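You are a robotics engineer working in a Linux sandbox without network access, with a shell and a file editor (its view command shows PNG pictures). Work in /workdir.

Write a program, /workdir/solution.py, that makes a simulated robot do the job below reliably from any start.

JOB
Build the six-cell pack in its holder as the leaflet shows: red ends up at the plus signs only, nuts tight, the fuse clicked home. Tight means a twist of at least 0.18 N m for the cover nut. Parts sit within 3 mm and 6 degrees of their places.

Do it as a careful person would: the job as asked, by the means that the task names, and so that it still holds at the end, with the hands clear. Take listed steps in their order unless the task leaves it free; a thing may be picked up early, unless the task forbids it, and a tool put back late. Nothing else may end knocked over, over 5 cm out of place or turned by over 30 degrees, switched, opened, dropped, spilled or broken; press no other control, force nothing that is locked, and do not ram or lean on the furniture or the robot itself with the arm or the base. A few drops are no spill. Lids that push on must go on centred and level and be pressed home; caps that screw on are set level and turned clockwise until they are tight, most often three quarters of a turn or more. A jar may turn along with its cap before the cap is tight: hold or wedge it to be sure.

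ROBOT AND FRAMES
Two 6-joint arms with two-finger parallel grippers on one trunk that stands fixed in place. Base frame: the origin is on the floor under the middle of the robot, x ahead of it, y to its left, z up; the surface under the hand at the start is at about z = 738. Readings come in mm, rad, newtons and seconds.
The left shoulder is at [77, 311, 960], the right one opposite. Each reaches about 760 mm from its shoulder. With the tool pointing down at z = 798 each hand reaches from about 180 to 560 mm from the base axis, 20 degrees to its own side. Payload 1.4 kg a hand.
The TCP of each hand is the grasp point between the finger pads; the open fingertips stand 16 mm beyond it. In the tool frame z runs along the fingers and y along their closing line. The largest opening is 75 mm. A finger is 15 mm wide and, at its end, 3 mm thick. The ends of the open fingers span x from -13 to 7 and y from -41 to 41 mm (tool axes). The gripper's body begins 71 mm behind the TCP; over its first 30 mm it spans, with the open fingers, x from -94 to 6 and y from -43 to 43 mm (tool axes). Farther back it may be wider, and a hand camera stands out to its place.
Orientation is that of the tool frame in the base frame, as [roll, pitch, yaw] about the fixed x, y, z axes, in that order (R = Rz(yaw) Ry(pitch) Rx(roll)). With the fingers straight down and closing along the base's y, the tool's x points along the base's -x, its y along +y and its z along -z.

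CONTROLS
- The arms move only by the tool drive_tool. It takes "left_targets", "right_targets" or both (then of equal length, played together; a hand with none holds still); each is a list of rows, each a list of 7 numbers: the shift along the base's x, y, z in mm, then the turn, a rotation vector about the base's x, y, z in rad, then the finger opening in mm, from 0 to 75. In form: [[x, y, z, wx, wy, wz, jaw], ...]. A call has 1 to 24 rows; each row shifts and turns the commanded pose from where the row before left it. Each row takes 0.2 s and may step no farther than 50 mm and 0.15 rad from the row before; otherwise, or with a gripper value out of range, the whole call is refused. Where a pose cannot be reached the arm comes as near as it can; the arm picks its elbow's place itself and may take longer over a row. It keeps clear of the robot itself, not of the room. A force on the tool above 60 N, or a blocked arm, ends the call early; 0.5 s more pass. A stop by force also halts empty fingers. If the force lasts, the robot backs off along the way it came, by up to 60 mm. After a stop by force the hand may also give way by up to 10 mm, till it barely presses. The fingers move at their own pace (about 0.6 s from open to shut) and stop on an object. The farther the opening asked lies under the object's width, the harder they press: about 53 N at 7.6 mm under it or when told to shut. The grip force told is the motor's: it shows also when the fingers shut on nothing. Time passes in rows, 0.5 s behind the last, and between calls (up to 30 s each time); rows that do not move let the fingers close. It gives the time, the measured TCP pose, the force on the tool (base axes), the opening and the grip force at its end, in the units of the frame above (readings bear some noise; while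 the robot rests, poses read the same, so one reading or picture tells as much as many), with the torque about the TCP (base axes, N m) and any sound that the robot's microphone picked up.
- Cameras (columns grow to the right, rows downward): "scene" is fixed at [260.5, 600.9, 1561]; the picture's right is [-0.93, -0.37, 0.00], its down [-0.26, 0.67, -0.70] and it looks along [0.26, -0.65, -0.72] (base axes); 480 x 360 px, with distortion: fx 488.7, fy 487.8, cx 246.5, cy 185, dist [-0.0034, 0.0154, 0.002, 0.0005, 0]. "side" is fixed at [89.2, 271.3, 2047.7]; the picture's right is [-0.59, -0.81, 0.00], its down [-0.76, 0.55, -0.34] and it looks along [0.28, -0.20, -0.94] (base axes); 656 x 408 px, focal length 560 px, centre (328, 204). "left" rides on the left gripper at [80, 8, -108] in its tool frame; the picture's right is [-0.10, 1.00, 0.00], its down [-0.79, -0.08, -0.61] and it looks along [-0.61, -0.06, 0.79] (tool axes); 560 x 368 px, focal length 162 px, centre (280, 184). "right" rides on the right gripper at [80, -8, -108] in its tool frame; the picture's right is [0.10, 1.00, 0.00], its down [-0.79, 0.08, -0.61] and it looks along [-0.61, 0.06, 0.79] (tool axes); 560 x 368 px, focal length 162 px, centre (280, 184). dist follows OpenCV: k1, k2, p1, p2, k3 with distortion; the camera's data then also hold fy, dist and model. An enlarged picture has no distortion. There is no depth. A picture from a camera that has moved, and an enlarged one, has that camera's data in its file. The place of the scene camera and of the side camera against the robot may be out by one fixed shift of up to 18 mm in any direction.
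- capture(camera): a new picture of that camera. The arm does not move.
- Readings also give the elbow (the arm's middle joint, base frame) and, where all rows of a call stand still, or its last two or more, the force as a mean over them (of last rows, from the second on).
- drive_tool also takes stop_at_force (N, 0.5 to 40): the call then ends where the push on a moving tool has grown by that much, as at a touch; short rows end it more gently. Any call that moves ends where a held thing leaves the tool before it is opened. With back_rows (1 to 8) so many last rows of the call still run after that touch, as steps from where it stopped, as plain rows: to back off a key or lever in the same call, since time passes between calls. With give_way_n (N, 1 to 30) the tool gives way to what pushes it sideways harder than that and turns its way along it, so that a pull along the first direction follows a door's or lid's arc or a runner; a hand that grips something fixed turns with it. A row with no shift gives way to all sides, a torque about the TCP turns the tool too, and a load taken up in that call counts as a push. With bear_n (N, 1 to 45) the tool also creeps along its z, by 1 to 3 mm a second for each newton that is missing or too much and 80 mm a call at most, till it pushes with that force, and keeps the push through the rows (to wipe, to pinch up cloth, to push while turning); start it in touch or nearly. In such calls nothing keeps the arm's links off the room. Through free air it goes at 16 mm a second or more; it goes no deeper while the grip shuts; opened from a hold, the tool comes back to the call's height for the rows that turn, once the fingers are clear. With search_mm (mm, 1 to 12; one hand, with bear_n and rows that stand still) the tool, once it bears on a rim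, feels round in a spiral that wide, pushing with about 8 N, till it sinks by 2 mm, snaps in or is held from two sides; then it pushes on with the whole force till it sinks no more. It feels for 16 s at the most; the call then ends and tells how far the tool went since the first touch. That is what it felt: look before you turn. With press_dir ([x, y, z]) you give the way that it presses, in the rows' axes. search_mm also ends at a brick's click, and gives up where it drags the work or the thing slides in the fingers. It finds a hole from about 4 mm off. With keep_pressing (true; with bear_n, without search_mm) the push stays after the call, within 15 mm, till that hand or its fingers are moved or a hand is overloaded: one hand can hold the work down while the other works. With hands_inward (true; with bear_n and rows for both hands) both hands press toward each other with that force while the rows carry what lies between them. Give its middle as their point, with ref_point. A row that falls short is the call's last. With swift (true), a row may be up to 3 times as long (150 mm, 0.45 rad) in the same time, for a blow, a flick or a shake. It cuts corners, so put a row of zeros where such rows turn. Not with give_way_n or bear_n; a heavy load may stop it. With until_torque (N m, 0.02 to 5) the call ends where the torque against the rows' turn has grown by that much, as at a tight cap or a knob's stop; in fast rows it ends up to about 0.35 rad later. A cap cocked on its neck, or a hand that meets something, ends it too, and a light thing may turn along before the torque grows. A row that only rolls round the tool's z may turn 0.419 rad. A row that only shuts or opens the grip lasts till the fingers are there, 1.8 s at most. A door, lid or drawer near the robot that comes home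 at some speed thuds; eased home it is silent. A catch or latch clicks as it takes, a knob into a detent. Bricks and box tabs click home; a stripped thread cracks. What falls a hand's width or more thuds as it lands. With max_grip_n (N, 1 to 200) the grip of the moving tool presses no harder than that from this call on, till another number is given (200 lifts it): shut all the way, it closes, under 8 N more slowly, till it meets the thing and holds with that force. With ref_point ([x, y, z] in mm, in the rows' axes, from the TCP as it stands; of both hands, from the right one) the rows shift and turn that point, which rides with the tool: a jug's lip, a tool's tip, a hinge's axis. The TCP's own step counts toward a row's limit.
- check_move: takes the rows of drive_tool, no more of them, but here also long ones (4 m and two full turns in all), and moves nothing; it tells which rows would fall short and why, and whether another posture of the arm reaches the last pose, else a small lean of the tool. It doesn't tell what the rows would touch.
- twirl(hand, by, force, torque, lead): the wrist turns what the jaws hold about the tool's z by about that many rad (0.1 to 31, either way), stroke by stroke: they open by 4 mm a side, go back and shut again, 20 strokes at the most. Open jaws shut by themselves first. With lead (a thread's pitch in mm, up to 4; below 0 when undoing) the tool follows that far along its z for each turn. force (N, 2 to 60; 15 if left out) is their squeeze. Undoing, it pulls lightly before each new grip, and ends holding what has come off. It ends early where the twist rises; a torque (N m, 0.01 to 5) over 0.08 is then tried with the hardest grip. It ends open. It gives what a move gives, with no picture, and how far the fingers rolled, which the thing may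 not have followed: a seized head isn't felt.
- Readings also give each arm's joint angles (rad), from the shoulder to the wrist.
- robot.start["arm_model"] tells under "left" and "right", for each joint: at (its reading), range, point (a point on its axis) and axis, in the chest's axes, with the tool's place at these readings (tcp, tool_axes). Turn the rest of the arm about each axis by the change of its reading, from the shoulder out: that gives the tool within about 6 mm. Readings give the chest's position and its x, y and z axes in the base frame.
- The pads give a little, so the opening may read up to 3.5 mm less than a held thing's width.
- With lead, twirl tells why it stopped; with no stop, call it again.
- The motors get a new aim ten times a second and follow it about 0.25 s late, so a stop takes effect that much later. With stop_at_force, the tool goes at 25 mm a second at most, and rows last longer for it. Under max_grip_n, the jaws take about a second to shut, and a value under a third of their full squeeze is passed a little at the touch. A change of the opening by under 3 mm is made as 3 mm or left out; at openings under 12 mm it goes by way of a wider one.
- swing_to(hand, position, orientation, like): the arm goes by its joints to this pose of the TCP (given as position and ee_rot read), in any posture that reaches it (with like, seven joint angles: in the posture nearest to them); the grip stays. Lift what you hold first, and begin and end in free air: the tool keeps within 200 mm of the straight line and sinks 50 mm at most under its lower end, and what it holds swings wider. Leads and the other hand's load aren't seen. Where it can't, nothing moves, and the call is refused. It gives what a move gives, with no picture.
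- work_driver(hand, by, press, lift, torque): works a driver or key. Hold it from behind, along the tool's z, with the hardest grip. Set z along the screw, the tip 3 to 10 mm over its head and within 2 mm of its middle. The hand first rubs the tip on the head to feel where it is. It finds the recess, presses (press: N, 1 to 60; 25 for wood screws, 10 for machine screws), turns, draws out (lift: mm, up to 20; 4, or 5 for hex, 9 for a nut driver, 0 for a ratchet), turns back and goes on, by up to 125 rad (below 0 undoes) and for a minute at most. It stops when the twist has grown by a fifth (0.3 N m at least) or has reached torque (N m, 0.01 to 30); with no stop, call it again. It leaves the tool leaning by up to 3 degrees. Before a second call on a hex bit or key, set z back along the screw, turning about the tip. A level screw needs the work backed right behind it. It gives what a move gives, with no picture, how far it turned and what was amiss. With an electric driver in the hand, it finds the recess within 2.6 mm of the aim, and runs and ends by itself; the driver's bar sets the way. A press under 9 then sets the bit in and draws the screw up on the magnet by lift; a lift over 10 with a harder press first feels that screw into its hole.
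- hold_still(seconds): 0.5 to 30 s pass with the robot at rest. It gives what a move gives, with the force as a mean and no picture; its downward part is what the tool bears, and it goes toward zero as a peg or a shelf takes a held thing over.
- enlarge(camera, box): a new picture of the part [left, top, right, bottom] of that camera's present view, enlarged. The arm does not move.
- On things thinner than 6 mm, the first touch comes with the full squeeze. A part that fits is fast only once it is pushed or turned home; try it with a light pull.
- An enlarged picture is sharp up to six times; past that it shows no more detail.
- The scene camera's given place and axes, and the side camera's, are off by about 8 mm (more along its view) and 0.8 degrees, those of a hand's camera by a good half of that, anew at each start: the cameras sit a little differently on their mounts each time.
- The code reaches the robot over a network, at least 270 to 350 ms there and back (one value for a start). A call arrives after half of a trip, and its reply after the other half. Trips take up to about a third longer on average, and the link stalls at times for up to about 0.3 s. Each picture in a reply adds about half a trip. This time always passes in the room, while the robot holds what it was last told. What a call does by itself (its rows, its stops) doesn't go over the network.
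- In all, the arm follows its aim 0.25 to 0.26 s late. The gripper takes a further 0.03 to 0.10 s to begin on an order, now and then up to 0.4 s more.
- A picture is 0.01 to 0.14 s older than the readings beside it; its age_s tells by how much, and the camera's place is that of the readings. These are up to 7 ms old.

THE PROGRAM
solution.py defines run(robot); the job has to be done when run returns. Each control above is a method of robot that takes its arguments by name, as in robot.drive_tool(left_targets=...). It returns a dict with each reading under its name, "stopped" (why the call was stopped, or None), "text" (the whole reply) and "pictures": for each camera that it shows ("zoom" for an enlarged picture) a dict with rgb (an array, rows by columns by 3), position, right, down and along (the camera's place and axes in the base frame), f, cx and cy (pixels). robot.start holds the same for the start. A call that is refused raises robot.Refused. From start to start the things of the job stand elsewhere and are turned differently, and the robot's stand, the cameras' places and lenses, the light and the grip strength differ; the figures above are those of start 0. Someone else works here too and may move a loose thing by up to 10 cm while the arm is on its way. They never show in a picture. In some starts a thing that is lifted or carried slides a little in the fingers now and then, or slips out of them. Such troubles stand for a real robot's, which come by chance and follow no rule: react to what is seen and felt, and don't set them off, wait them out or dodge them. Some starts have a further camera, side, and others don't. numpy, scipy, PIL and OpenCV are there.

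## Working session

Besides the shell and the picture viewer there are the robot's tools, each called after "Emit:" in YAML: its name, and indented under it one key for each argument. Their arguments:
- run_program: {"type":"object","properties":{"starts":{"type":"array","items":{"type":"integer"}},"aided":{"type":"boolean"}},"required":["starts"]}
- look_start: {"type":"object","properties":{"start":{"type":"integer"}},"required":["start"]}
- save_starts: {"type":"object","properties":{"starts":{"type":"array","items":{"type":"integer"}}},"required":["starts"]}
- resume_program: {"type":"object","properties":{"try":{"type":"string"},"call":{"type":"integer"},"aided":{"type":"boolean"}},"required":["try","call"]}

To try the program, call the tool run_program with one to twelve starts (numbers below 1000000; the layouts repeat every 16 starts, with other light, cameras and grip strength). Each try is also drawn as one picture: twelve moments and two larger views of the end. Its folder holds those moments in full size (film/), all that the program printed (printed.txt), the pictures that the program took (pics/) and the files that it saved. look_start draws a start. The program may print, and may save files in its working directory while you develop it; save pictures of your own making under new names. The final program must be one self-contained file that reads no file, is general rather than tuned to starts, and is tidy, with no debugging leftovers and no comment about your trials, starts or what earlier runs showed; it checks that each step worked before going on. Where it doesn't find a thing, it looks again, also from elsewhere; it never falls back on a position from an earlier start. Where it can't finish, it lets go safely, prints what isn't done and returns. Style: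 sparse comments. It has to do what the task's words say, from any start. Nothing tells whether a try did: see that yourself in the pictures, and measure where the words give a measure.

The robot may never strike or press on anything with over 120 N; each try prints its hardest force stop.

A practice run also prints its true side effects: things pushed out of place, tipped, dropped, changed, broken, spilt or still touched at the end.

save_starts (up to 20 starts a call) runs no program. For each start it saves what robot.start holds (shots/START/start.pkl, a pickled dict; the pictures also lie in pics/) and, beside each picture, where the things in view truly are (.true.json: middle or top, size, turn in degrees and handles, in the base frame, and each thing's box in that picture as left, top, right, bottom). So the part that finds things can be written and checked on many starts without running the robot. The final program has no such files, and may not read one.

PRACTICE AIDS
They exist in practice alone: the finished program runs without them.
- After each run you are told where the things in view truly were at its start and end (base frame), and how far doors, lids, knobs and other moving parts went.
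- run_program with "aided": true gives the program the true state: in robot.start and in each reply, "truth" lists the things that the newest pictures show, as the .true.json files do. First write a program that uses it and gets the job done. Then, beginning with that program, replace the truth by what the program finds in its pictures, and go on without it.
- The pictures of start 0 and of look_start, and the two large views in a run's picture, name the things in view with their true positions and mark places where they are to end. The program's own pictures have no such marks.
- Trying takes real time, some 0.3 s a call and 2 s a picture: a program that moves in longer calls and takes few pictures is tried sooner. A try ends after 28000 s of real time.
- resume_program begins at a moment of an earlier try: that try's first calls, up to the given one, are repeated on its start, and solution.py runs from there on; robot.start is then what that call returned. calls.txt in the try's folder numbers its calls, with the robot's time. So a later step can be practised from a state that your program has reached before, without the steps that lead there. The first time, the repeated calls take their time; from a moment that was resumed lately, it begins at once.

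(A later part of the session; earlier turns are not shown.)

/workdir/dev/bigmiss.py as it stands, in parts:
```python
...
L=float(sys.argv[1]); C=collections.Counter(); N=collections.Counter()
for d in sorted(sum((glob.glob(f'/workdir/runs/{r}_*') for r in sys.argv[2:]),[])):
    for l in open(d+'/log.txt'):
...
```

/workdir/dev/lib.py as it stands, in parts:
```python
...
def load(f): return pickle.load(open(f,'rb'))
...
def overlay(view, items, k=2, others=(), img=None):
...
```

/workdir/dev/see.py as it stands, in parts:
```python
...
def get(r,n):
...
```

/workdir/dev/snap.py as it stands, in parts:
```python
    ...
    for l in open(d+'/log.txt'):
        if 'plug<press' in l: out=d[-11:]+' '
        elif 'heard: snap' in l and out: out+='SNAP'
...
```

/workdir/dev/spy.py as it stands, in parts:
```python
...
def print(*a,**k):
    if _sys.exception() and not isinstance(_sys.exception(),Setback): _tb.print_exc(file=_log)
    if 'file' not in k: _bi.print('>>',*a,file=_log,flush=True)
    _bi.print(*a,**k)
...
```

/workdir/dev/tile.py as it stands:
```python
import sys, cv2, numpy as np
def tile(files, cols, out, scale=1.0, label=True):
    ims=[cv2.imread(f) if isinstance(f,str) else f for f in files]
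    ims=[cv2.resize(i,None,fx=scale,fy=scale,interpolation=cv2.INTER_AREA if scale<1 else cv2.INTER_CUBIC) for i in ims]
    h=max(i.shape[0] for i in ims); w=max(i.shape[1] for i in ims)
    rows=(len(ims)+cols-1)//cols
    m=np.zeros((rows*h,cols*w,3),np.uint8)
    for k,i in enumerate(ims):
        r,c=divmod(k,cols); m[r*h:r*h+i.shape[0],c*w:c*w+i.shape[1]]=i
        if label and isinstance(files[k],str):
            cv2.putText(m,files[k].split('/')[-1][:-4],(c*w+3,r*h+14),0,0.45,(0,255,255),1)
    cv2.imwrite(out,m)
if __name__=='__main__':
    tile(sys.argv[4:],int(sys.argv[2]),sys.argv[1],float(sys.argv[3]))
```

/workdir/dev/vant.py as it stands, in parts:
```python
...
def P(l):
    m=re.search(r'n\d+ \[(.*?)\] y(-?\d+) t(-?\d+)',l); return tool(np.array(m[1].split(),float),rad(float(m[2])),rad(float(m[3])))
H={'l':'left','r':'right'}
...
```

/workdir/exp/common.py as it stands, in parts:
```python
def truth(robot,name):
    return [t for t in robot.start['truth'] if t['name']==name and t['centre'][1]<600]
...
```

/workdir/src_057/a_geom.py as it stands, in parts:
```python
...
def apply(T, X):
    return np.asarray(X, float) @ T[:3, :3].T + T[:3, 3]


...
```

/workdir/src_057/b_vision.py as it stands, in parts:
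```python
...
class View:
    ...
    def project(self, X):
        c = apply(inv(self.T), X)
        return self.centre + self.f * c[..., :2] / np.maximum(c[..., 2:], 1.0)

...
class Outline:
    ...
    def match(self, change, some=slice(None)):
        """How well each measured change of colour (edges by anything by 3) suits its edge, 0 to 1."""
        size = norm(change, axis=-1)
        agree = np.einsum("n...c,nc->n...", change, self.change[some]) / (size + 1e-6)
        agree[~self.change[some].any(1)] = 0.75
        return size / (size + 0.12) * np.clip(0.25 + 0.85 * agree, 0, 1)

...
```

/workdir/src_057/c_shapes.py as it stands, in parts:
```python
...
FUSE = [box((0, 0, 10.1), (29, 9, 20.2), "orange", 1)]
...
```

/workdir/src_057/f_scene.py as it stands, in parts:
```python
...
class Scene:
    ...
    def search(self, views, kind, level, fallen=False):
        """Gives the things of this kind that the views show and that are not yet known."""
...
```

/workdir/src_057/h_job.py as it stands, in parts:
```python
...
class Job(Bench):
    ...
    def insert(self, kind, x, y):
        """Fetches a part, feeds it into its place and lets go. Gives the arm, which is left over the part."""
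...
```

```bash
cd /workdir && cat dev/many.py; cat dev/see.py | head -30; python dev/tr.py 058.291 fuse 280 430 | awk 'NR%3==0' | head -50; cat src/d_arm.py
```

```text
"""many.py cols scale RUN.START:n ... : pictures of several runs with fits"""
from see import *
cols,k=int(sys.argv[1]),float(sys.argv[2]); ims=[]
for a in sys.argv[3:]:
    r,n=a.split(':'); v=get(r,int(n.rstrip('p'))); im=cv2.resize(v.rgb[:,:,::-1],None,fx=k,fy=k,interpolation=cv2.INTER_CUBIC)
    for x in ([] if n.endswith('p') else v.fits[-1:]): im=overlay(v,[(x['shape'],x['T'])],k,x['others'],im)
    im=np.ascontiguousarray(im[::-1,::-1]); cv2.putText(im,a,(4,16),0,0.55,(0,255,255),1); ims.append(im)
while len(ims)%cols: ims.append(0*ims[0])
cv2.imwrite('/workdir/out/a.png',np.vstack([np.hstack(ims[i:i+cols]) for i in range(0,len(ims),cols)]))
"""see.py RUN cols scale n1 n2 ... : tiles the pictures of a run with their fits"""
from lib import *
def run_dir(r): return sorted(glob.glob(f'/workdir/runs/{r.replace(".","_start")}*'))[0]
def get(r,n):
    d=load(f'{run_dir(r)}/v/{n:04d}.pkl'); d['rgb']=cv2.imread(f'{run_dir(r)}/v/{n:04d}.png')[:,:,::-1].copy()
    v=View(d,d['T']); v.arm=type('A',(),dict(width=d['width'],grey=d.get('grey',tone(np.median(d['rgb'],axis=(0,1)))))); v.tool=d['tool']; v.d=d; v.fits=[]
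    f=f'{run_dir(r)}/v/{n:04d}.fits'
    if os.path.exists(f):
        with open(f,'rb') as o:
            while True:
                try: v.fits.append(pickle.load(o))
                except EOFError: break
    def shp(s): return globals()[s] if s in globals() else fingers(d['width']) if s=='shape4' else HOLDER+CASE
    for x in v.fits: x['shape']=shp(x['shape']); x['others']=[(shp(s),T,g) for s,T,g in x['others']]
    return v
if __name__=='__main__':
    os.path.exists('/workdir/out/a.png') and os.remove('/workdir/out/a.png')
    r,cols,k=sys.argv[1],int(sys.argv[2]),float(sys.argv[3]); ims=[]
    for n in sys.argv[4:]:
        plain=n.endswith('p'); v=get(r,int(n.rstrip('p'))); im=cv2.resize(v.rgb[:,:,::-1],None,fx=k,fy=k,interpolation=cv2.INTER_CUBIC)
        for x in ([] if plain else v.fits): im=overlay(v,[(x['shape'],x['T'])],k,x['others'],im)
        im=np.ascontiguousarray(im[::-1,::-1]); cv2.putText(im,n,(4,16),0,0.55,(0,255,255),1); ims.append(im)
    while len(ims)%cols: ims.append(0*ims[0])
    cv2.imwrite('/workdir/out/a.png',np.vstack([np.hstack(ims[i:i+cols]) for i in range(0,len(ims),cols)]))
286 plug-in fuse (531, 62, 852) 6 82
297 plug-in fuse (528, 62, 858) 5 81
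307 plug-in fuse (530, 63, 855) 2 89
315 plug-in fuse (529, 63, 851) 4 86
326 plug-in fuse (529, 63, 849) 4 84
343 plug-in fuse (529, 63, 848) 3 85
357 plug-in fuse (530, 58, 851) 6 85
369 plug-in fuse (531, 61, 857) 3 88
378 plug-in fuse (529, 62, 851) 4 85
387 plug-in fuse (531, 62, 851) 6 85
400 plug-in fuse (530, 62, 849) 5 85
420 plug-in fuse (527, 63, 846) 6 87


# ------------------------------------------------------------------ one arm

STIFFNESS = np.array([80.0, 80.0, 80.0, 10.0, 10.0, 10.0])
DROOP = np.array([1, 1.01, 1, 0.993, 1, 1])
NO_LOAD = np.zeros(6)
STRETCH = 185  # mm between aim and tool; a little more, and the arm counts as blocked


class Setback(Exception):
    """A step did not come off."""


class Stopped(Setback):
    """A move was ended early."""


def glide(A, B, step, least=1):
    """Poses along the straight way from A to B, at most step (mm) apart."""
    shift, turn = B[:3, 3] - A[:3, 3], rotvec(B @ inv(A))
    n = max(least, int(max(norm(shift), 280 * norm(turn)) / step) + 1)
    return [pose(A[:3, 3] + t * shift, rot(t * turn) @ A[:3, :3]) for t in np.arange(1, n + 1) / n]


def sweep(hand, A, B, step):
    """The same with the joints turning evenly, easing in and out."""
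    qa, qb = joints(hand, A), joints(hand, B)
    for n in itertools.count(1):
        path = [forward(hand, qa + (qb - qa) * (1 - np.cos(t)) / 2) for t in np.linspace(0, np.pi, n + 1)]
        if all(len(glide(a, b, step)) == 1 for a, b in itertools.pairwise(path)):
            return path[1:]


def wrench(force, arm=(0, 0, 0), torque=(0, 0, 0)):
    """A load for the tool to exert: a force that acts at arm (mm) from it, and a torque."""
    return np.r_[force, np.cross(arm, force) / 1000 + torque]


class Arm:
    """Works in true poses: the offsets of the joints and of the camera's mount are learnt from pictures.

    The joints are springs, so a load is exerted by aiming each of them that much beyond the goal.
    """

    def __init__(self, robot, hand):
        self.robot, self.hand, self.reply = robot, hand, robot.start
        self.lens = robot.start["pictures"][hand]
        self.errors, self.jaw, self.held, self.hold = np.zeros(12), 75.0, None, None
        self.snapped, self.grey = False, None
        self.relax()
        self.mount = inv(self.T) @ camera_pose(self.lens)

    def read(self, name):
        return np.array(self.reply[f"{self.hand}_{name}"], float)

    @property
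    def reading(self):
        return pose(self.read("position"), Rotation.from_euler("xyz", self.read("ee_rot")).as_matrix())

    @property
    def T(self):
        return forward(self.hand, DROOP * joints(self.hand, self.reading) + self.errors[:6])

    @property
    def eye(self):
        """The camera in the tool frame."""
        return self.mount @ twist(self.errors[6:])

    @property
    def width(self):
        return float(self.read("width"))

    def relax(self, adrift=False):
        """Takes the tool's place as the commanded one. adrift: that is in doubt, as the tool may be held or laden."""
        self.aim, self.goal, self.sag, self.load, self.adrift = self.reading, self.T, np.zeros(6), NO_LOAD, adrift

    def play(self, path, loads=None, **options):
        """Drives through the poses, with a load for each, on top of the held thing's weight."""
        rows, aim, borne = [], self.aim, wrench(EZ * (self.held.kind.weight if self.held else 0))
        for T, load in zip(path, loads or [self.load] * len(path)):
            q = joints(self.hand, T)
            if norm((forward(self.hand, q) - T)[:3, 3]) > 25:
                raise Setback("a place is out of reach")
            q = (q - self.errors[:6]) / DROOP + self.sag + levers(self.hand, q) @ (load + borne) / STIFFNESS
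            for step in glide(aim, forward(self.hand, np.clip(q, Q_LOW, Q_HIGH)), 41):
                rows.append([*(step[:3, 3] - aim[:3, 3]), *rotvec(step @ inv(aim)), self.jaw])
                aim = step
        for i in range(0, len(rows), 24):
            self.send(rows[i:i + 24], **options)
        self.aim, self.goal, self.load = aim, T, load

    def send(self, rows, **options):
        self.reply = self.robot.drive_tool(**{f"{self.hand}_targets": np.array(rows, float).tolist()}, **options)
        self.snapped |= bool(re.search("heard:.*(snap|click)", self.reply["text"]))
        if self.reply["stopped"] or "out of reach" in self.reply["text"]:
            self.relax(adrift=True)
            raise Stopped(self.reply["stopped"] or f"the {self.hand} arm fell short")

    def move(self, T, step=20, load=None, rows=1, **options):
        """Straight to a pose, the load changing evenly on the way."""
        path = glide(self.goal, T, step, rows)
        loads = np.linspace(self.load, self.load if load is None else load, len(path) + 1)[1:]
        self.play(path, list(loads), **options)

    def shift(self, d, step=20, **options):
        self.move(shifted(self.goal, d), step, **options)

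    def wiggle(self, radius):
        t = np.linspace(0, 1, 24)
        spiral = radius * np.sin(np.pi * t**1.6) * np.exp(6j * np.pi * t)
        self.play([shifted(self.goal, (z.real, z.imag, 0)) for z in spiral])

    def bear(self, point, travel, most):
        """Pushes down at a point, harder and harder, until something snaps or the tool has gone too far.

        A stop leaves the command where the tool was read under load, which is deeper than it reads afterwards.
        """
        lever, force = point - self.goal[:3, 3], 2
        while force <= most:
            strained = self.reading
            try:
                self.shift(0 * EZ, load=wrench(-force * EZ, lever), rows=5)
            except Stopped:
                self.aim = strained
                break
            if self.snapped or norm((self.goal - self.T)[:3, 3]) > travel + 5 + 0.35 * force:
                break
            force += 3 if norm((self.aim - self.reading)[:3, 3]) < STRETCH else 9
        self.shift(0 * EZ, load=NO_LOAD, rows=8)

    def settle(self):
        """Takes the place where the tool has come to rest as its goal."""
        self.sag = np.clip(self.sag + joints(self.hand, self.goal) - joints(self.hand, self.T), -0.02, 0.02)
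        self.goal = self.T

    def trim(self, within=1.5, tries=3):
        """Takes up what the soft joints leave between the tool and its goal."""
        goal = self.goal
        for _ in range(tries):
            miss = untwist(inv(goal) @ self.T)
            if max(norm(miss[:3]), 100 * norm(miss[3:])) < within:
                break
            if norm(miss[:3]) > 28:
                raise Setback(f"the {self.hand} hand does not get to its place")
            self.settle()
            self.move(goal)

    def grip(self, jaw):
        self.jaw = min(jaw, 75.0)
        if abs(self.width - self.jaw) > 1:
            self.send([[0] * 6 + [self.jaw]])

    def check_grip(self):
        if self.held is None or self.width < 5:
            self.held = None
            raise Setback("the part has slipped out of the fingers")

    def let_go(self, spare):
        """Opens a little, and rises until the fingertips are above what they held."""
        self.grip(self.width + spare + 1)
        top = (apply(self.hold, self.held.kind.hull.points) @ self.goal[2, :3]).max() if self.held else 0
        self.held = None
        self.shift(max(45, top + 25) * EZ, 12, load=NO_LOAD)

    def look(self, points, pad=3):
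        """An enlarged picture that holds these points, as far as the camera can see them."""
        whole = View(self.lens, self.T @ self.eye)
        uv = np.clip(whole.project(points), 0, whole.size)
        size = whole.size * np.clip(((np.ptp(uv, axis=0) + 2 * pad) / whole.size).max(), 1 / 6, 1)
        corner = np.clip((uv.min(0) + uv.max(0) - size) / 2, 0, whole.size - size)
        return self.zoom(np.r_[corner, corner + size])

    def zoom(self, frame):
        reply = self.robot.enlarge(camera=self.hand, box=np.rint(frame).astype(int).tolist())
        return self.view(reply["pictures"]["zoom"])

    def panorama(self):
        """All that the camera sees below the fingers, put together from six enlarged pictures."""
        whole, slots = View(self.lens, None), []
        for row, column in itertools.product(range(2), range(3)):
            corner = whole.size * (column, row)
            tile = self.zoom(np.r_[corner, corner + whole.size] / 3)
            scale = 3 * whole.f / tile.f
            warp = np.c_[np.diag(scale), 3 * whole.centre + 1 - corner - scale * tile.centre]
            slots.append(cv2.warpAffine(tile.rgb, warp, whole.size, borderMode=cv2.BORDER_REPLICATE))
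        rgb = np.vstack([np.hstack(slots[:3]), np.hstack(slots[3:])])
        self.grey = tone(np.median(rgb[::8, ::8], axis=(0, 1)))
        return self.view({**tile.picture, "rgb": rgb, **{key: 3 * self.lens[key] for key in ("f", "cx", "cy")}})

    def view(self, picture):
        q = DROOP * joints(self.hand, camera_pose(picture) @ inv(self.mount))
        return View(picture, forward(self.hand, q + self.errors[:6]) @ self.eye, self, q)


class Calibration:
    """Solves for both arms' errors and the holder's pose from sightings of the holder and the fingers."""
    SIGMA = np.r_[[0.04] * 6, [4.0] * 3, [0.01] * 3]

    def __init__(self, arms):
        self.arms, self.sightings, self.holder = arms, [], None

    def add(self, view, fit, on_hand=False):
        slack = spread(0.4, 0.5) if on_hand else spread(0.7, 0.1, fit.T, view.tool)
        self.sightings.append((view.arm, None if on_hand else view.q, inv(fit.T) @ view.T,
                               inv(np.linalg.cholesky(2 * fit.cov() + slack))))
        if self.holder is None and not on_hand:
            self.holder = flat(fit.T[:3, 3], heading(fit.T[:3, 0]))
        start = np.r_[np.zeros(4), *(a.errors for a in self.arms)]
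        best = least_squares(self.misfit, start, method="lm", x_scale="jac", ftol=1e-2).x
        for a, errors in zip(self.arms, best[4:].reshape(-1, 12)):
            a.goal = forward(a.hand, joints(a.hand, a.goal) + (errors - a.errors)[:6])
            a.errors = errors
        if self.holder is not None:
            self.holder = self.holder @ flat(best[:3], best[3])

    def misfit(self, v):
        errors = dict(zip(self.arms, v[4:].reshape(-1, 12)))
        rest = [v[:4] / (100, 100, 100, 1), *(e / self.SIGMA for e in errors.values())]
        for arm, q, camera, whiten in self.sightings:
            eye = arm.mount @ twist(errors[arm][6:])
            if q is not None:
                eye = inv(self.holder @ flat(v[:3], v[3])) @ forward(arm.hand, q + errors[arm][:6]) @ eye
            miss = whiten @ untwist(camera @ inv(eye))
            rest.append(miss / (1 + (miss / 4) ** 2) ** 0.2)
        return np.concatenate(rest)
```

```bash
cd /workdir && cat dev/tr.py dev/eng.py; python - <<'E'
import pickle
t=pickle.load(open('runs/058_start291/truth.pkl','rb'))
print(type(t)); 
print(t if not isinstance(t,(list,dict)) else (list(t.items())[0] if isinstance(t,dict) else t[0]))
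E
cat src/c_shapes.py
```

```text
"""tr.py RUN.START name [from to]: changes of the true places of things with that name"""
import sys,glob,pickle
d=sorted(glob.glob(f'/workdir/runs/{sys.argv[1].replace(".","_start")}'))[0]; a,b=map(int,sys.argv[3:5]) if len(sys.argv)>3 else (0,9999); seen=set()
with open(d+'/truth.pkl','rb') as o:
    while True:
        try: n,ts=pickle.load(o)
        except EOFError: break
        for t in ts:
            k=(t['name'],tuple(round(c) for c in t['centre']),round(t.get('tilt',0)))
            if sys.argv[2] in t['name'] and k not in seen:
                seen.add(k)
                if a<=n<=b: print(n,*k,round(t['yaw']))
"""eng.py RUN : fuse pushes in hand"""
import sys,glob,re
for d in sorted(glob.glob(f'/workdir/runs/{sys.argv[1]}_*')):
    g=None; out=d[-7:]; 
    for l in open(d+'/log.txt'):
        if m:=re.match(r'   GAUGE \[(.*?)\] \[(.*?)\]',l):
            g=','.join(m[1].split())+' ('+','.join(f'{float(x):.0f}' for x in m[2].split())+')'
            if out.endswith('>'): out+=' '+g
        m=re.search(r'miss\[(.*?)\]',l); z=m and m[1].split()[2]
        if 'plug<engage' in l: out+=f'\n  {l.split()[0]} {g} z{z}'
        elif 'bear<plug n8' in l and 'z' in out[-6:]: out+=f' {last}N z{z} >'
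        elif 'bear<plug n8' in l: out+=f' press {last}N'
        elif 'bear<plug' in l: last=(re.search(r"load': -(\d+)",l) or [0,last+'+B'])[1]
        elif 'heard' in l and g: out+=' '+l.split(':')[1].strip().upper()
        elif 'RISE fuse' in l: out+=' rise '+l.split()[-1]
        elif l.startswith('>> fuse'): out+=' '+l[8:].strip()
    print(out.replace('-0,','0,').replace('-0)','0)'))
<class 'tuple'>
(1, [{'name': 'round cell', 'centre': [414.0, 415.0, 765.0], 'size': [21.0, 21.0, 70.0], 'yaw': -156.0, 'tilt': 0, 'foot_top_z': [730.0, 800.0]}, {'name': 'round cell', 'centre': [523.0, 264.0, 771.0], 'size': [21.0, 21.0, 70.0], 'yaw': -180.0, 'tilt': 180, 'foot_top_z': [736.0, 806.0]}, {'name': 'round cell', 'centre': [367.0, 138.0, 765.0], 'size': [21.0, 21.0, 70.0], 'yaw': 40.0, 'tilt': 0, 'foot_top_z': [730.0, 800.0]}, {'name': 'round cell', 'centre': [595.0, 264.0, 771.0], 'size': [21.0, 21.0, 70.0], 'yaw': -180.0, 'tilt': 180, 'foot_top_z': [736.0, 806.0]}, {'name': 'round cell', 'centre': [632.0, 341.0, 765.0], 'size': [21.0, 21.0, 70.0], 'yaw': -129.0, 'tilt': 0, 'foot_top_z': [730.0, 800.0]}, {'name': 'round cell', 'centre': [631.0, 264.0, 771.0], 'size': [21.0, 21.0, 70.0], 'yaw': -180.0, 'tilt': 180, 'foot_top_z': [736.0, 806.0]}, {'name': 'contact board', 'centre': [315.0, -6.0, 734.0], 'size': [102.0, 49.0, 8.0], 'yaw': -129.0, 'tilt': 0, 'foot_top_z': [730.0, 738.0]}, {'name': 'pack cover', 'centre': [457.0, -262.0, 763.0], 'size': [110.0, 58.0, 67.0], 'yaw': 76.0, 'tilt': 0, 'foot_top_z': [730.0, 797.0]}, {'name': 'cover nut', 'centre': [446.0, -33.0, 736.0], 'size': [18.0, 18.0, 12.0], 'yaw': 126.0, 'tilt': 0, 'foot_top_z': [730.0, 742.0]}, {'name': 'cover nut', 'centre': [481.0, -87.0, 736.0], 'size': [18.0, 18.0, 12.0], 'yaw': 141.0, 'tilt': 0, 'foot_top_z':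 [730.0, 742.0]}, {'name': 'plug-in fuse', 'centre': [512.0, 192.0, 739.0], 'size': [29.0, 9.0, 32.0], 'yaw': -29.0, 'tilt': 84, 'foot_top_z': [729.0, 749.0]}, {'name': 'fuse block', 'centre': [482.0, 190.0, 739.0], 'size': [56.0, 46.0, 18.0], 'yaw': -96.0, 'tilt': 0, 'foot_top_z': [730.0, 748.0]}, {'name': 'cell block', 'centre': [541.0, 264.0, 743.0], 'size': [224.0, 52.0, 26.0], 'yaw': 0.0, 'tilt': 0, 'foot_top_z': [730.0, 756.0]}, {'name': 'cell case', 'centre': [529.0, 59.0, 787.0], 'size': [119.0, 60.0, 95.0], 'yaw': -92.0, 'tilt': 0, 'foot_top_z': [739.0, 835.0]}])


# ---------------------------------------------------------------- the things
# Holder and case: origin on the plate under the case's middle, x toward the yellow plug, signs at -y.

PLATE, DECK, PITCH, POST, POST_TOP = 8.6, 30.3, 24.5, 46.0, 95.2
CELL_R, CELL_H, CELL_SEAT = 10.5, 70.0, 4.0
BOARD_W, BOARD_H, COVER_H, SOCKET_H, NUT_H = 49.0, 6.0, 54.3, 12.0, 11.8
BOTH = (-1, 1)

HOLDER = [box((0, 0, -PLATE / 2), (159.2, 109.7, PLATE), "wood", 2.5)]
HOLDER += [drum(71 * s, 46.3 * t, 3.5, 0, 1.5, "metal", rims=(1,), sides=False) for s in BOTH for t in BOTH]
HOLDER += [box((0, 33.6 * s, 4.6), (121, 4, 9.2), "white", 2.5) for s in BOTH]
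HOLDER += [box((58.5 * s, 0, 4.6), (4, 63.2, 9.2), "white", 2.5) for s in BOTH]

CASE = [box((0, 0, DECK / 2), (109.3, 59.7, DECK), "case", 2), box((59.2, 0, 22), (9, 15.6, 8.2), "yellow")]
CASE += [drum(POST * s, 0, 2.35, DECK, POST_TOP - 1, "metal", 1, rims=()) for s in BOTH]
CASE += [drum(POST * s, 0, 1.45, POST_TOP - 1, POST_TOP, "metal", rims=(1,), sides=False) for s in BOTH]
CASE += [spot(i * PITCH, s * PITCH / 2, 11.77, DECK, "hole", 2) for i in (-1, 0, 1) for s in BOTH]
CASE += [box((i * PITCH, -29.85, 20.1), (16.1, 0.1, 14.2), "red" if i else "white") for i in (-1, 0, 1)]
CASE += [box((s * PITCH, -29.85, 20.1), size, "white") for s in BOTH for size in ((10.5, 0.2, 2.7), (2.7, 0.2, 10.5))]
CASE += [box((0, -29.85, 20.1), (10.4, 0.2, 2.5), "hole")]

PLUS_CELL = [drum(0, 0, CELL_R, 0, 58.2, "teal"), drum(0, 0, CELL_R, 58.2, 68.3, "red", rims=()),
             drum(0, 0, 9.75, 68.3, 69.8, "red", 1, rims=(1,), sides=False), spot(0, 0, 8.05, 69.8, "white", 1),
             drum(0, 0, 4.0, 69.8, 70.4, "metal", 1, rims=(1,), sides=False)]
MINUS_CELL = [drum(0, 0, CELL_R, 0.5, 11.8, "red"), drum(0, 0, CELL_R, 11.8, 69, "teal", rims=()),
              drum(0, 0, 9.75, 69, 70, "teal", 1, rims=(1,), sides=False), spot(0, 0, 8.03, 70, "metal", 0.7)]

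BOARD = [box((0, 0, BOARD_H / 2), (102, BOARD_W, BOARD_H), "white"), box((0, 0, 6.75), (77.9, 46.8, 1.5), "green")]
BOARD += [box((i * PITCH, 0, 7.75), (6.9, 31.9, 0.5), "metal") for i in (-1, 0, 1)]
BOARD += [box((12.3 * s, 12 * t, 8.2), (6, 6, 0.1), "case") for s in BOTH for t in BOTH]
BOARD += [drum(POST * s, 0, 4.7, BOARD_H, 8.1, "brass", 1, sides=False) for s in BOTH]
BOARD += [spot(POST * s, 0, 2.8, 8.1, "metal", 1) for s in BOTH]
BOARD += [box((45, 15.45 * s, 7), (11, 15.9, 2), "yellow") for s in BOTH]

COVER = [box((0, 0, 25.9), (110.2, 58, 51.8), "glass", 2), box((0, 0, 53.05), (110.2, 58, 2.5), "lid"),
         box((0, 0, COVER_H + SOCKET_H / 2), (32.7, 10.5, SOCKET_H), "lid", 1)]
COVER += [spot(POST * s, 0, 3.05, COVER_H, "metal", 0.8) for s in BOTH]

NUT = [drum(0, 0, 8.3, 0, 1, "red", 0.8, rims=(0,), sides=False), drum(0, 0, 8.83, 1, 10.4, "red", 0.8, rims=()),
       drum(0, 0, 7.85, 10.4, NUT_H, "red", 0.8, rims=(1,), sides=False), spot(0, 0, 2.75, NUT_H, "hole", 0.7)]

FUSE = [box((0, 0, 10.1), (29, 9, 20.2), "orange", 1)]
FUSE += [box((7.9 * s, 0, -5.75), (7.6, 1, 11.5), "metal", 1) for s in BOTH]

CELL_BLOCK = [box((0, 0, 13), (223.5, 51.8, 26), "block", 3)]
CELL_BLOCK += [spot(36 * i - 90, 0, 12, 26, "brass", 2) for i in range(6)]
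FUSE_BLOCK = [box((0, 0, 3.4), (56, 45.7, 6.8), "block"), box((0, 0, 12.6), (36.7, 14.3, 11.7), "block")]


@functools.cache
def fingers(opening):
    """Both fingers in the tool frame."""
    shape = []
    for s in BOTH:
        def at(x, out, z):
            return x, s * (opening / 2 + 0.0236 * (16 - z) + out), z

        tip, heel, bend, back = at(5.5, 0, 16), at(-5.5, 0, 16), at(-21, 0, 0), at(-52.5, 0, -45)
        outer, knee, root = at(5.5, 3, 16), at(6, 6.8, -10.8), at(7, 24.7, -62)
        shape.append(Solid([tip, heel, bend, back, outer, knee, at(-5.5, 3, 16), at(-21, 4.2, 0), at(-52.5, 5.7, -45),
                            at(6.7, 0, -45), at(6.7, 6.8, -45)], "finger",
                           [(tip, heel), (heel, bend), (bend, back), (outer, knee), (tip, outer)], 0.6))
        shape.append(Solid([knee, root, at(6, 0, -10.8), at(7, 0, -62), at(-60, 0, -62), at(-60, 24.7, -62)], "finger",
                           [(knee, root)]))
    return shape
```

```bash
cd /workdir && python dev/see.py 058.291 2 1.3 146 147 166 167
```

```text
(no output)
```

View /workdir/out/a.png

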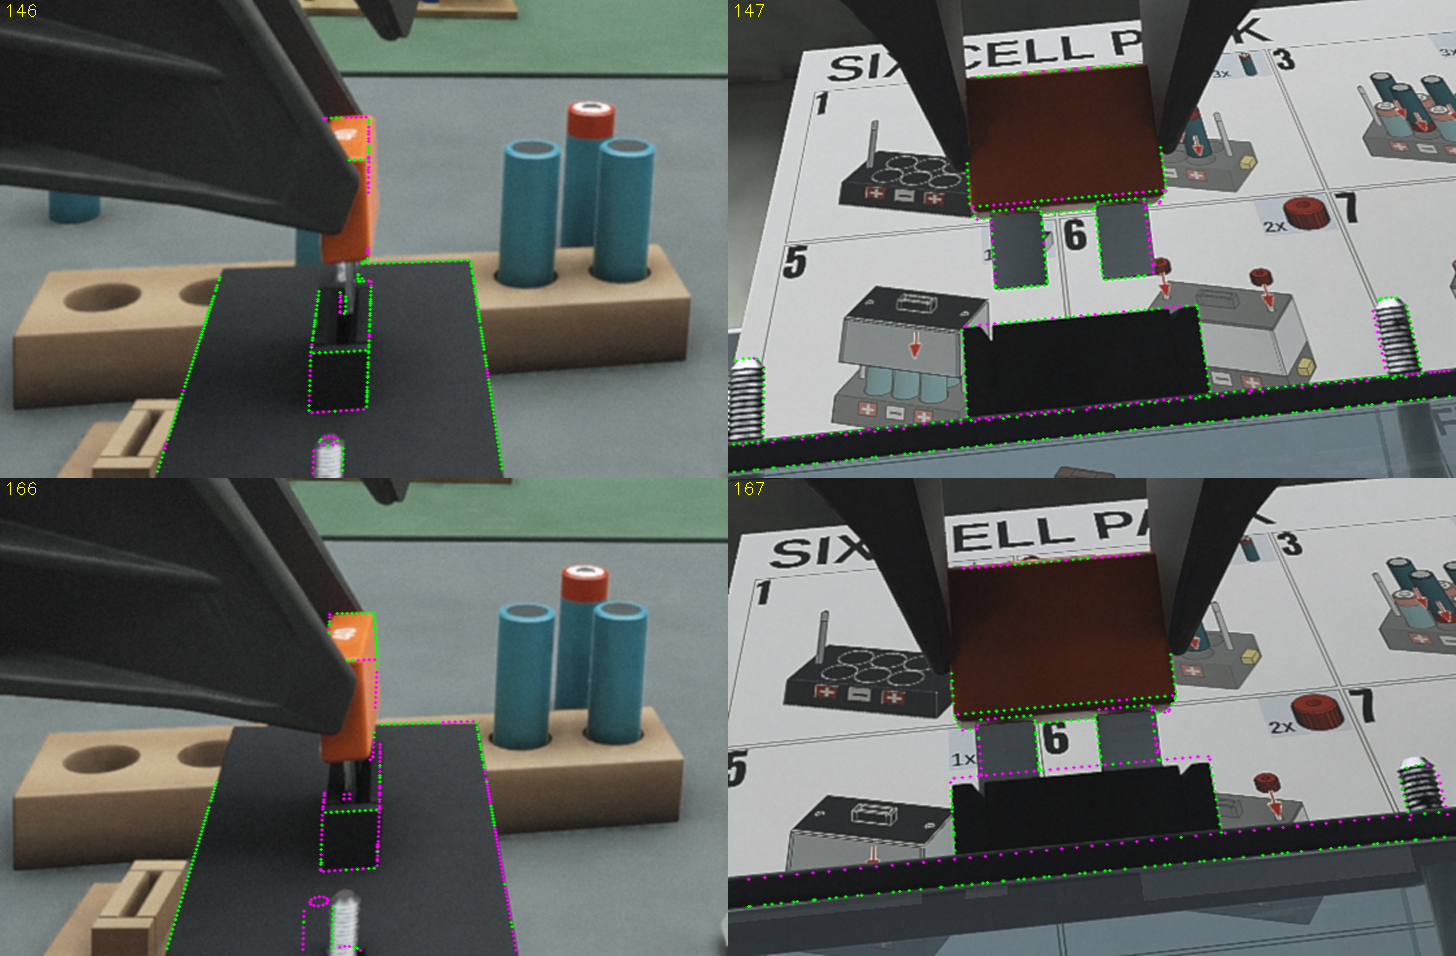

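```bash
cd /workdir && cat > dev/lean.py <<'E'
"""lean.py RUN... : true tilt of the fuse at the first push vs gauge, and the pushes needed"""
import sys,glob,re,pickle,os
for r in sys.argv[1:]:
  for d in sorted(glob.glob(f'/workdir/runs/{r}_*')):
    if not os.path.exists(d+'/truth.pkl'): continue
    tr={}
    with open(d+'/truth.pkl','rb') as o:
        while True:
            try: n,ts=pickle.load(o)
            except EOFError: break
            for t in ts:
                if t['name']=='plug-in fuse': tr[n]=t['tilt']
    g=None; first=None; pushes=''; last='?'
    for l in open(d+'/log.txt'):
        if m:=re.match(r'   GAUGE \[(.*?)\] \[(.*?)\]',l): g=m[2].split()[:2]
        if 'plug<engage' in l:
            n=int(l.split()[0][1:]); pushes+=' e'
            if not first: first=(n,g,re.search(r' t(-?\d+)',l)[1])
        elif 'plug<press' in l: pushes+=' P'
        elif 'bear<plug n8' in l: pushes+=last
        elif 'bear<plug' in l: last=(re.search(r"load': -(\d+)",l) or [0,last+'B'])[1]
    if first:
        k=[n for n in tr if n<first[0]]
        if k: print(d[14:].replace('_start','.'),'t'+first[2],'true',tr[max(k)],'gauge',*first[1],pushes[:70])
E
python dev/lean.py 036 037 038 047 051 052 053 054 056 057 058
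```

```text
036.32 t75 true 3 gauge -0.2 -0.4  e20 e26 P26
036.35 t78 true 4 gauge 0.4 -0.6  e20 P2
036.39 t77 true 5 gauge -0.7 -0.3  e14
036.41 t78 true 6 gauge -0.6 -0.1  e20
036.43 t73 true 7 gauge 0.3 0.1  e20 P26
036.44 t76 true 90 gauge -0.6 -0.2  e20 P17
036.45 t62 true 1 gauge -0.3 -0.5  e11
036.46 t79 true 4 gauge -0.1 -0.2  e20 P35
036.47 t66 true 2 gauge -0.5 0.1  e20
036.49 t78 true 4 gauge 0.4 -0.5  e20
036.56 t80 true 6 gauge -0.6 -0.5  e20 P26B
037.48 t77 true 4 gauge -0.8 -0.3  e17
037.51 t78 true 6 gauge 2.2 -0.  e20 P17
037.52 t83 true 4 gauge 0.5 -0.9  e17
037.55 t80 true 5 gauge -0.2 -0.1  e20
037.57 t76 true 4 gauge -0.9 -0.  e20 e23B e20B P2
037.58 t78 true 4 gauge 0. -0.2  e14
037.60 t73 true 90 gauge -0.1 0.3  e20 P29 P2
037.61 t79 true 5 gauge 0.1 0.1  e20 P32
037.72 t68 true 4 gauge 0.1 0.2  e14
037.88 t73 true 5 gauge -0.8 0.2  e11
038.59 t78 true 4 gauge -0.8 -0.8  e11
038.62 t78 true 4 gauge -0.8 0.3  e20 P32
038.63 t72 true 3 gauge -0.7 0.1  e20 P17
038.65 t84 true 4 gauge 0.1 -0.  e20 P17
038.66 t65 true 4 gauge 0.1 -0.3  e20 P23B
038.74 t77 true 2 gauge -1.9 -0.6  e14
038.77 t78 true 4 gauge -0.1 0.4  e11
038.79 t73 true 5 gauge 1.1 0.1  e20 e23B e5
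038.82 t76 true 1 gauge 0.2 -0.1  e14
047.105 t82 true 3 gauge -0.1 -0.3  e20 P29
047.107 t77 true 5 gauge -0.2 -0.3  e20
047.110 t78 true 5 gauge 0. 0.5  e20
047.56 t73 true 5 gauge -0.8 0.2  e20 P26
051.107 t76 true 5 gauge 0.5 -0.1  e17
051.16 t53 true 9 gauge 0.2 -0.3  e20 P20
051.17 t79 true 5 gauge -0. -0.4  e20 P17
051.32 t52 true 9 gauge 0.1 -0.1  e20 P32
051.40 t75 true 7 gauge -0.7 0.1  e20
051.46 t74 true 5 gauge -0.3 0.2  e20 P26
051.47 t70 true 3 gauge -0.5 -0.2  e17
052.200 t54 true 4 gauge -0.2 -0.2  e20 P14
052.201 t53 true 7 gauge 0.1 0.1  e20 e26 P38
052.202 t75 true 4 gauge -0.2 -0.4  e17
052.203 t78 true 4 gauge -0.6 -0.3  e17
052.204 t77 true 90 gauge -0.6 -0.5  e14
052.205 t77 true 4 gauge 0.1 -0.1  e20 e26 e26B P2
052.207 t71 true 3 gauge 0.8 -0.3  e20 P26
052.208 t77 true 4 gauge -1. -0.4  e8
052.209 t81 true 5 gauge 0.2 -0.3  e20 P2
052.210 t79 true 4 gauge -0.3 0.6  e17
052.62 t78 true 5 gauge -0.1 -0.1  e20 P35
053.215 t76 true 4 gauge 0.1 -0.1  e8
053.216 t66 true 3 gauge -0.6 0.3  e20
053.217 t83 true 3 gauge 0.2 -0.2  e20 P29
053.218 t76 true 4 gauge -0.1 0.4  e20 P26
053.219 t77 true 5 gauge 0.2 -0.3  e20 P23
053.221 t77 true 3 gauge -0.3 0.2  e20 e26
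053.222 t76 true 5 gauge -0.5 -0.2  e8
054.211 t78 true 4 gauge 1.6 0.9  e17
054.212 t87 true 4 gauge 0.2 0.3  e20
054.223 t74 true 6 gauge -1.1 0.5  e17 P2
054.224 t69 true 4 gauge 0.6 -0.1  e14 P2
054.225 t80 true 4 gauge -0.3 -0.2  e20
054.226 t71 true 1 gauge -0.6 0.1  e17
054.227 t78 true 4 gauge -0.3 0.1  e20 P23
054.228 t88 true 4 gauge -0.1 -0.2  e17
054.231 t79 true 4 gauge -0.2 0.1  e14
054.232 t66 true 3 gauge -0. -0.2  e20 P23
054.233 t77 true 5 gauge -0.2 0.  e20 P29
054.234 t78 true 4 gauge 0.2 0.2  e20 e23 P29
056.237 t74 true 2 gauge -0.3 0.1  e11
056.253 t72 true 3 gauge 0.2 -0.1  e8
056.269 t72 true 7 gauge 0.5 -0.1  e20 P23
057.240 t67 true 5 gauge -0.7 0.7  e14
057.241 t72 true 4 gauge -0.3 -0.  e20 P23
057.242 t72 true 2 gauge 0.7 -0.1  e14
057.244 t83 true 0 gauge -0.3 0.3  e14
057.247 t78 true 5 gauge 0. 0.2  e14
057.248 t67 true 5 gauge -0.9 -0.7  e14
057.249 t76 true 4 gauge -0. -0.2  e14
058.1005 t79 true 2 gauge -0.7 -0.3  e8
058.275 t80 true 6 gauge -0.3 -0.6  e17
058.285 t69 true 1 gauge -0.5 -0.  e17
058.291 t72 true 4 gauge -1.3 0.  e20 e23 e23B e20 e23 e23B e20 e20 e23 e23B e20 e23 e23B
058.301 t67 true 1 gauge -0.1 0.  e20 P26
058.317 t66 true 3 gauge -0.9 0.1  e20 P20
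```

```bash
cd /workdir; cat dev/lib.py | head -60; cat dev/replay.py; cat > /tmp/c.py <<'E'
import sys; sys.path.insert(0,'/workdir/dev')
from see import *
ims=[]
for r,n in (('058.291',142),('058.291',146),('058.291',149),('058.291',144),('058.291',147),('058.291',127)):
    v=get(r,n); x=[x for x in v.fits if x['shape'] is FUSE][-1]; k=3
    im=cv2.resize(v.rgb[:,:,::-1],None,fx=k,fy=k,interpolation=cv2.INTER_CUBIC); im=(255*(im/255.)**0.7).astype(np.uint8)
    im=overlay(v,[(x['shape'],x['T'])],k,x['others'],im)
    c=(v.project(apply(x['T'],[(0,0,4)]))[0]*k).astype(int); im=cv2.copyMakeBorder(im,300,300,300,300,0)[c[1]+20:c[1]+580,c[0]+50:c[0]+550]
    ims.append(im[::-1,::-1])
cv2.imwrite('/workdir/out/a.png',np.vstack([np.hstack(ims[:3]),np.hstack(ims[3:])]))
E
python /tmp/c.py
```

```text
import glob, pickle, json, sys, os, time
os.environ['OMP_NUM_THREADS']=os.environ['OPENBLAS_NUM_THREADS']='1'
for _f in sorted(glob.glob('/workdir/'+os.environ.get('SRC','src')+'/[a-y]_*.py')):
    exec(compile(open(_f).read(), _f, 'exec'))
np.set_printoptions(precision=2, suppress=True, linewidth=200)
from tile import tile
def load(f): return pickle.load(open(f,'rb'))
def campose(p):
    U,_,V=np.linalg.svd(np.c_[p['right'],p['down'],p['along']]); return pose(p['position'],U@V)
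def overlay(view, items, k=2, others=(), img=None):
    im=cv2.resize(view.rgb[:,:,::-1],None,fx=k,fy=k,interpolation=cv2.INTER_CUBIC) if img is None else img
    for shape,T in items:
        o=Outline(view,shape,T,others)
        if not len(o.uv): continue
        off,w=o.candidates(view,2.5); good=((abs(off)<1)&(w>0.3)).any(1)
        for uv,g in zip(o.uv,good):
            cv2.circle(im,tuple(int(round(16*((c+0.5)*k-0.5))) for c in uv),16,(0,255,0) if g else (255,0,255),-1,cv2.LINE_AA,4)
    return im
def bundle(make, dims, items, fixed=(), rounds=3, cov=None, wprior=0.05):
    """items: list of [view, T, others]; adjusts dims jointly with the poses"""
    names=[n for n in dims if n not in fixed]
    for it in range(rounds):
        shape=make(**dims); H=np.eye(len(names))*wprior; g=np.zeros(len(names)); shapes={}
        for n in names:
            for e in (0.002,-0.002):
                s=make(**{**dims,n:dims[n]+e})
                if len(next(shape_edges(s,np.array([100.,50,100]))))==len(next(shape_edges(shape,np.array([100.,50,100])))): shapes[n]=(s,e); break
        sc=[]
        for item in items:
            view,T,others=item[:3]; c=item[3] if len(item)>3 else spread(20,10)
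            f=refine([view],shape,T,c,others,(4,2.5)); item[1]=T=f.T; sc.append(f.score)
            o=Outline(view,shape,T,others); sp=5 if it<rounds-2 else 3
            off,w=o.candidates(view,sp); wd=2.5 if it<rounds-2 else 1.0
            w=w/(1+(off/wd)**2)**2; b=w.argmax(1); r=np.arange(len(b)); off=off[r,b]; w=w[r,b]
            J=np.einsum('nk,nkj->nj',o.normal,pixel_slopes(view,T,o.points)); eye=apply(inv(T),view.T[:3,3])
            D=np.array([((view.project(apply(T,next(shape_edges(shapes[n][0],eye))[o.index]))-o.uv)*o.normal).sum(1)/shapes[n][1] for n in names]).T
            A=J.T@(J*w[:,None])+np.linalg.inv(c); B=J.T@(D*w[:,None]); Ai=np.linalg.inv(A)
            H+=D.T@(D*w[:,None])-B.T@Ai@B; g+=D.T@(w*off)-B.T@Ai@(J.T@(w*off))
        d=np.linalg.solve(H,g)
        for n,x in zip(names,d): dims[n]+=x
        print('round',it,'score',np.mean(sc).round(3),'step',abs(d).max().round(3))
    print({n:(round(float(dims[n]),2),round(float(s),2)) for n,s in zip(names,np.sqrt(np.diag(np.linalg.inv(H))))})
    return dims
"""replay.py [-v] [-nN] RUN.START:step ... : runs Gauge on stored pictures, against the truth"""
from plan import *
def truths(r):
    out={}
    with open(run_dir(r)+'/truth.pkl','rb') as o:
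        while True:
            try: n,ts=pickle.load(o); out[n]=ts
            except EOFError: return out
TN={'nut':'cover nut','cover':'pack cover','fuse':'plug-in fuse','contact board':'contact board'}
class Eye:
    def __init__(s,r): s.r=r; s.q=[]
    def look(s,*a): v=get(s.r,s.q.pop(0)); v.arm=s; s.width=v.d['width']; return v
    def check_grip(s): pass
def metas(r,step):
    d=run_dir(r); a=load(f'{d}/state{step}.pkl')['call']; b=load(f'{d}/state{step+1}.pkl')['call'] if os.path.exists(f'{d}/state{step+1}.pkl') else 9999
    return [(n,load(f)) for f in sorted(glob.glob(d+'/v/*.pkl')) if a<(n:=int(f[-8:-4]))<=b]
LOG=[]
_l=locate
def locate(view,shape,*a,**k):
    f=_l(view,shape,*a,**k); LOG.append((next((k for k,x in globals().items() if x is shape),'?'),f,view)); return f
import lib; lib.locate=locate
_b=blend; EST=[]
def blend(e): EST[:]=e; return _b(e)
lib.blend=blend
_a=along; KA,KI=(float(os.environ.get(k,0)) for k in('KA','KI'))
def along(view,T):
    name,f,_=LOG[-1]; miss=(1-f.score)**2; size=next(k.hull.radius for k in KINDS.values() if k.shape is globals()[name])
    return _a(view,T)*((0.005+KA*miss)/0.005)**2+spread(KI*size*miss,KI*57*miss*float(os.environ.get('KR',0))+1e-6)
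lib.along=along
def replay(r,step,V=False,most=99):
    j=state(r,step); kind,(x,y,z)=LEAFLET[step]; M=metas(r,step); tr=truths(r); rows=[]; i=0
    while i<len(M) and len(rows)<most:
        n,m=M[i]; i+=1
        if not m['who'].startswith('sight_held<insert'): continue
        v=get(r,n); f=v.fits[-1] if v.fits[-1]['score']>v.fits[0]['score']+.08 else v.fits[0]
        if os.environ.get('POL') and not kind.small:
            fit=Fit(f['T']); fit.score=f['score']; ray=unit(apply(fit.T,kind.hull.middle)-v.T[:3,3])
            for st in (5,5): fit=max([fit,*(_l(v,kind.shape,[shifted(fit.T,ray*k*st)],spread(3,2),4,f['others'],2) for k in (-1,0,1))],key=lambda f:f.score)
            f=dict(f,T=fit.T)
        arm,w=Eye(r),Eye(r); arm.hold=inv(v.tool)@f['T']; arm.width=m['width']
        if not rows:
            first=next(get(r,k).fits[0]['T'] for k,mm in M if mm['who'].startswith('sight<'))
            part=min((t for t in j.loose if t.kind is kind),key=lambda t:norm((t.T-first)[:3,3]))
        arm.held=part
        while i<len(M) and M[i][1]['who'].startswith('views'): (arm if M[i][1]['hand']==m['hand'] else w).q.append(M[i][0]); i+=1
        seat=max((pose((x,y,z))@S for S in kind.turns),key=lambda T:(j.case.T@T)[:3,0]@f['T'][:3,0]); g=None
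        while arm.q and len(rows)<most:
            k=arm.q[0]; arm.T=dict(M)[k]['tool']; LOG.clear()
            try: g=g.read() or g if g else Gauge(j,seat,arm,*([w] if w.q else []))
            except Setback as e: print(k,e); break
            t=min((t for t in tr[k] if t['name']==TN.get(kind.name,'round cell')),key=lambda t:norm(t['centre']-part.middle),default=None)
            if t: rows.append((k,apply(g.pose,kind.hull.middle)-(x,y,0),np.array(t['centre']),' '.join(f'{a[:3]}{f.score:.1f}/{f.count}' for a,f,_ in LOG if f.count)[-50:]+''.join(f' {(T[:3,3]-g.pose[:3,3]).round(1)}~{np.sqrt(np.linalg.eigvalsh(c[:3,:3])).round(1)}' for T,c in EST)))
    last=max(n for n,m in M if m['who'].startswith('views'))
    end=min((t for t in tr[last] if t['name']==TN.get(kind.name,'round cell')),key=lambda t:norm(t['centre']-part.middle))['centre']
    E=np.array([(p-(t-end)@j.case.T[:3,:3])[:2] for _,p,t,_ in rows]); Z=np.array([(p-t)[2] for _,p,t,_ in rows])
    if V:
        for (k,p,t,s),e in zip(rows,E): print(k,p.round(1),'err',e.round(1),s)
    print(r,step,kind.name,'n',len(E),'mean',E.mean(0).round(1),'sd',E.std(0).round(1),Z.std().round(1),'max',abs(E).max(0).round(1),flush=True)
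    return E
if __name__=='__main__':
    most=next((int(a[2:]) for a in sys.argv if a.startswith('-n')),99)
    def safe(*a):
        try: return replay(*a)
        except (KeyError,FileNotFoundError,ValueError,IndexError,StopIteration): return np.zeros((0,2))
    E=np.vstack([safe(a.split(':')[0],int(s),'-v' in sys.argv,most) for a in sys.argv[1:] if a[0]!='-' for s in a.split(':')[1].split(',')])
    print('rms',np.sqrt((E**2).mean(0)).round(2),len(E),'p95',np.percentile(norm(E,axis=1),95).round(2))
```

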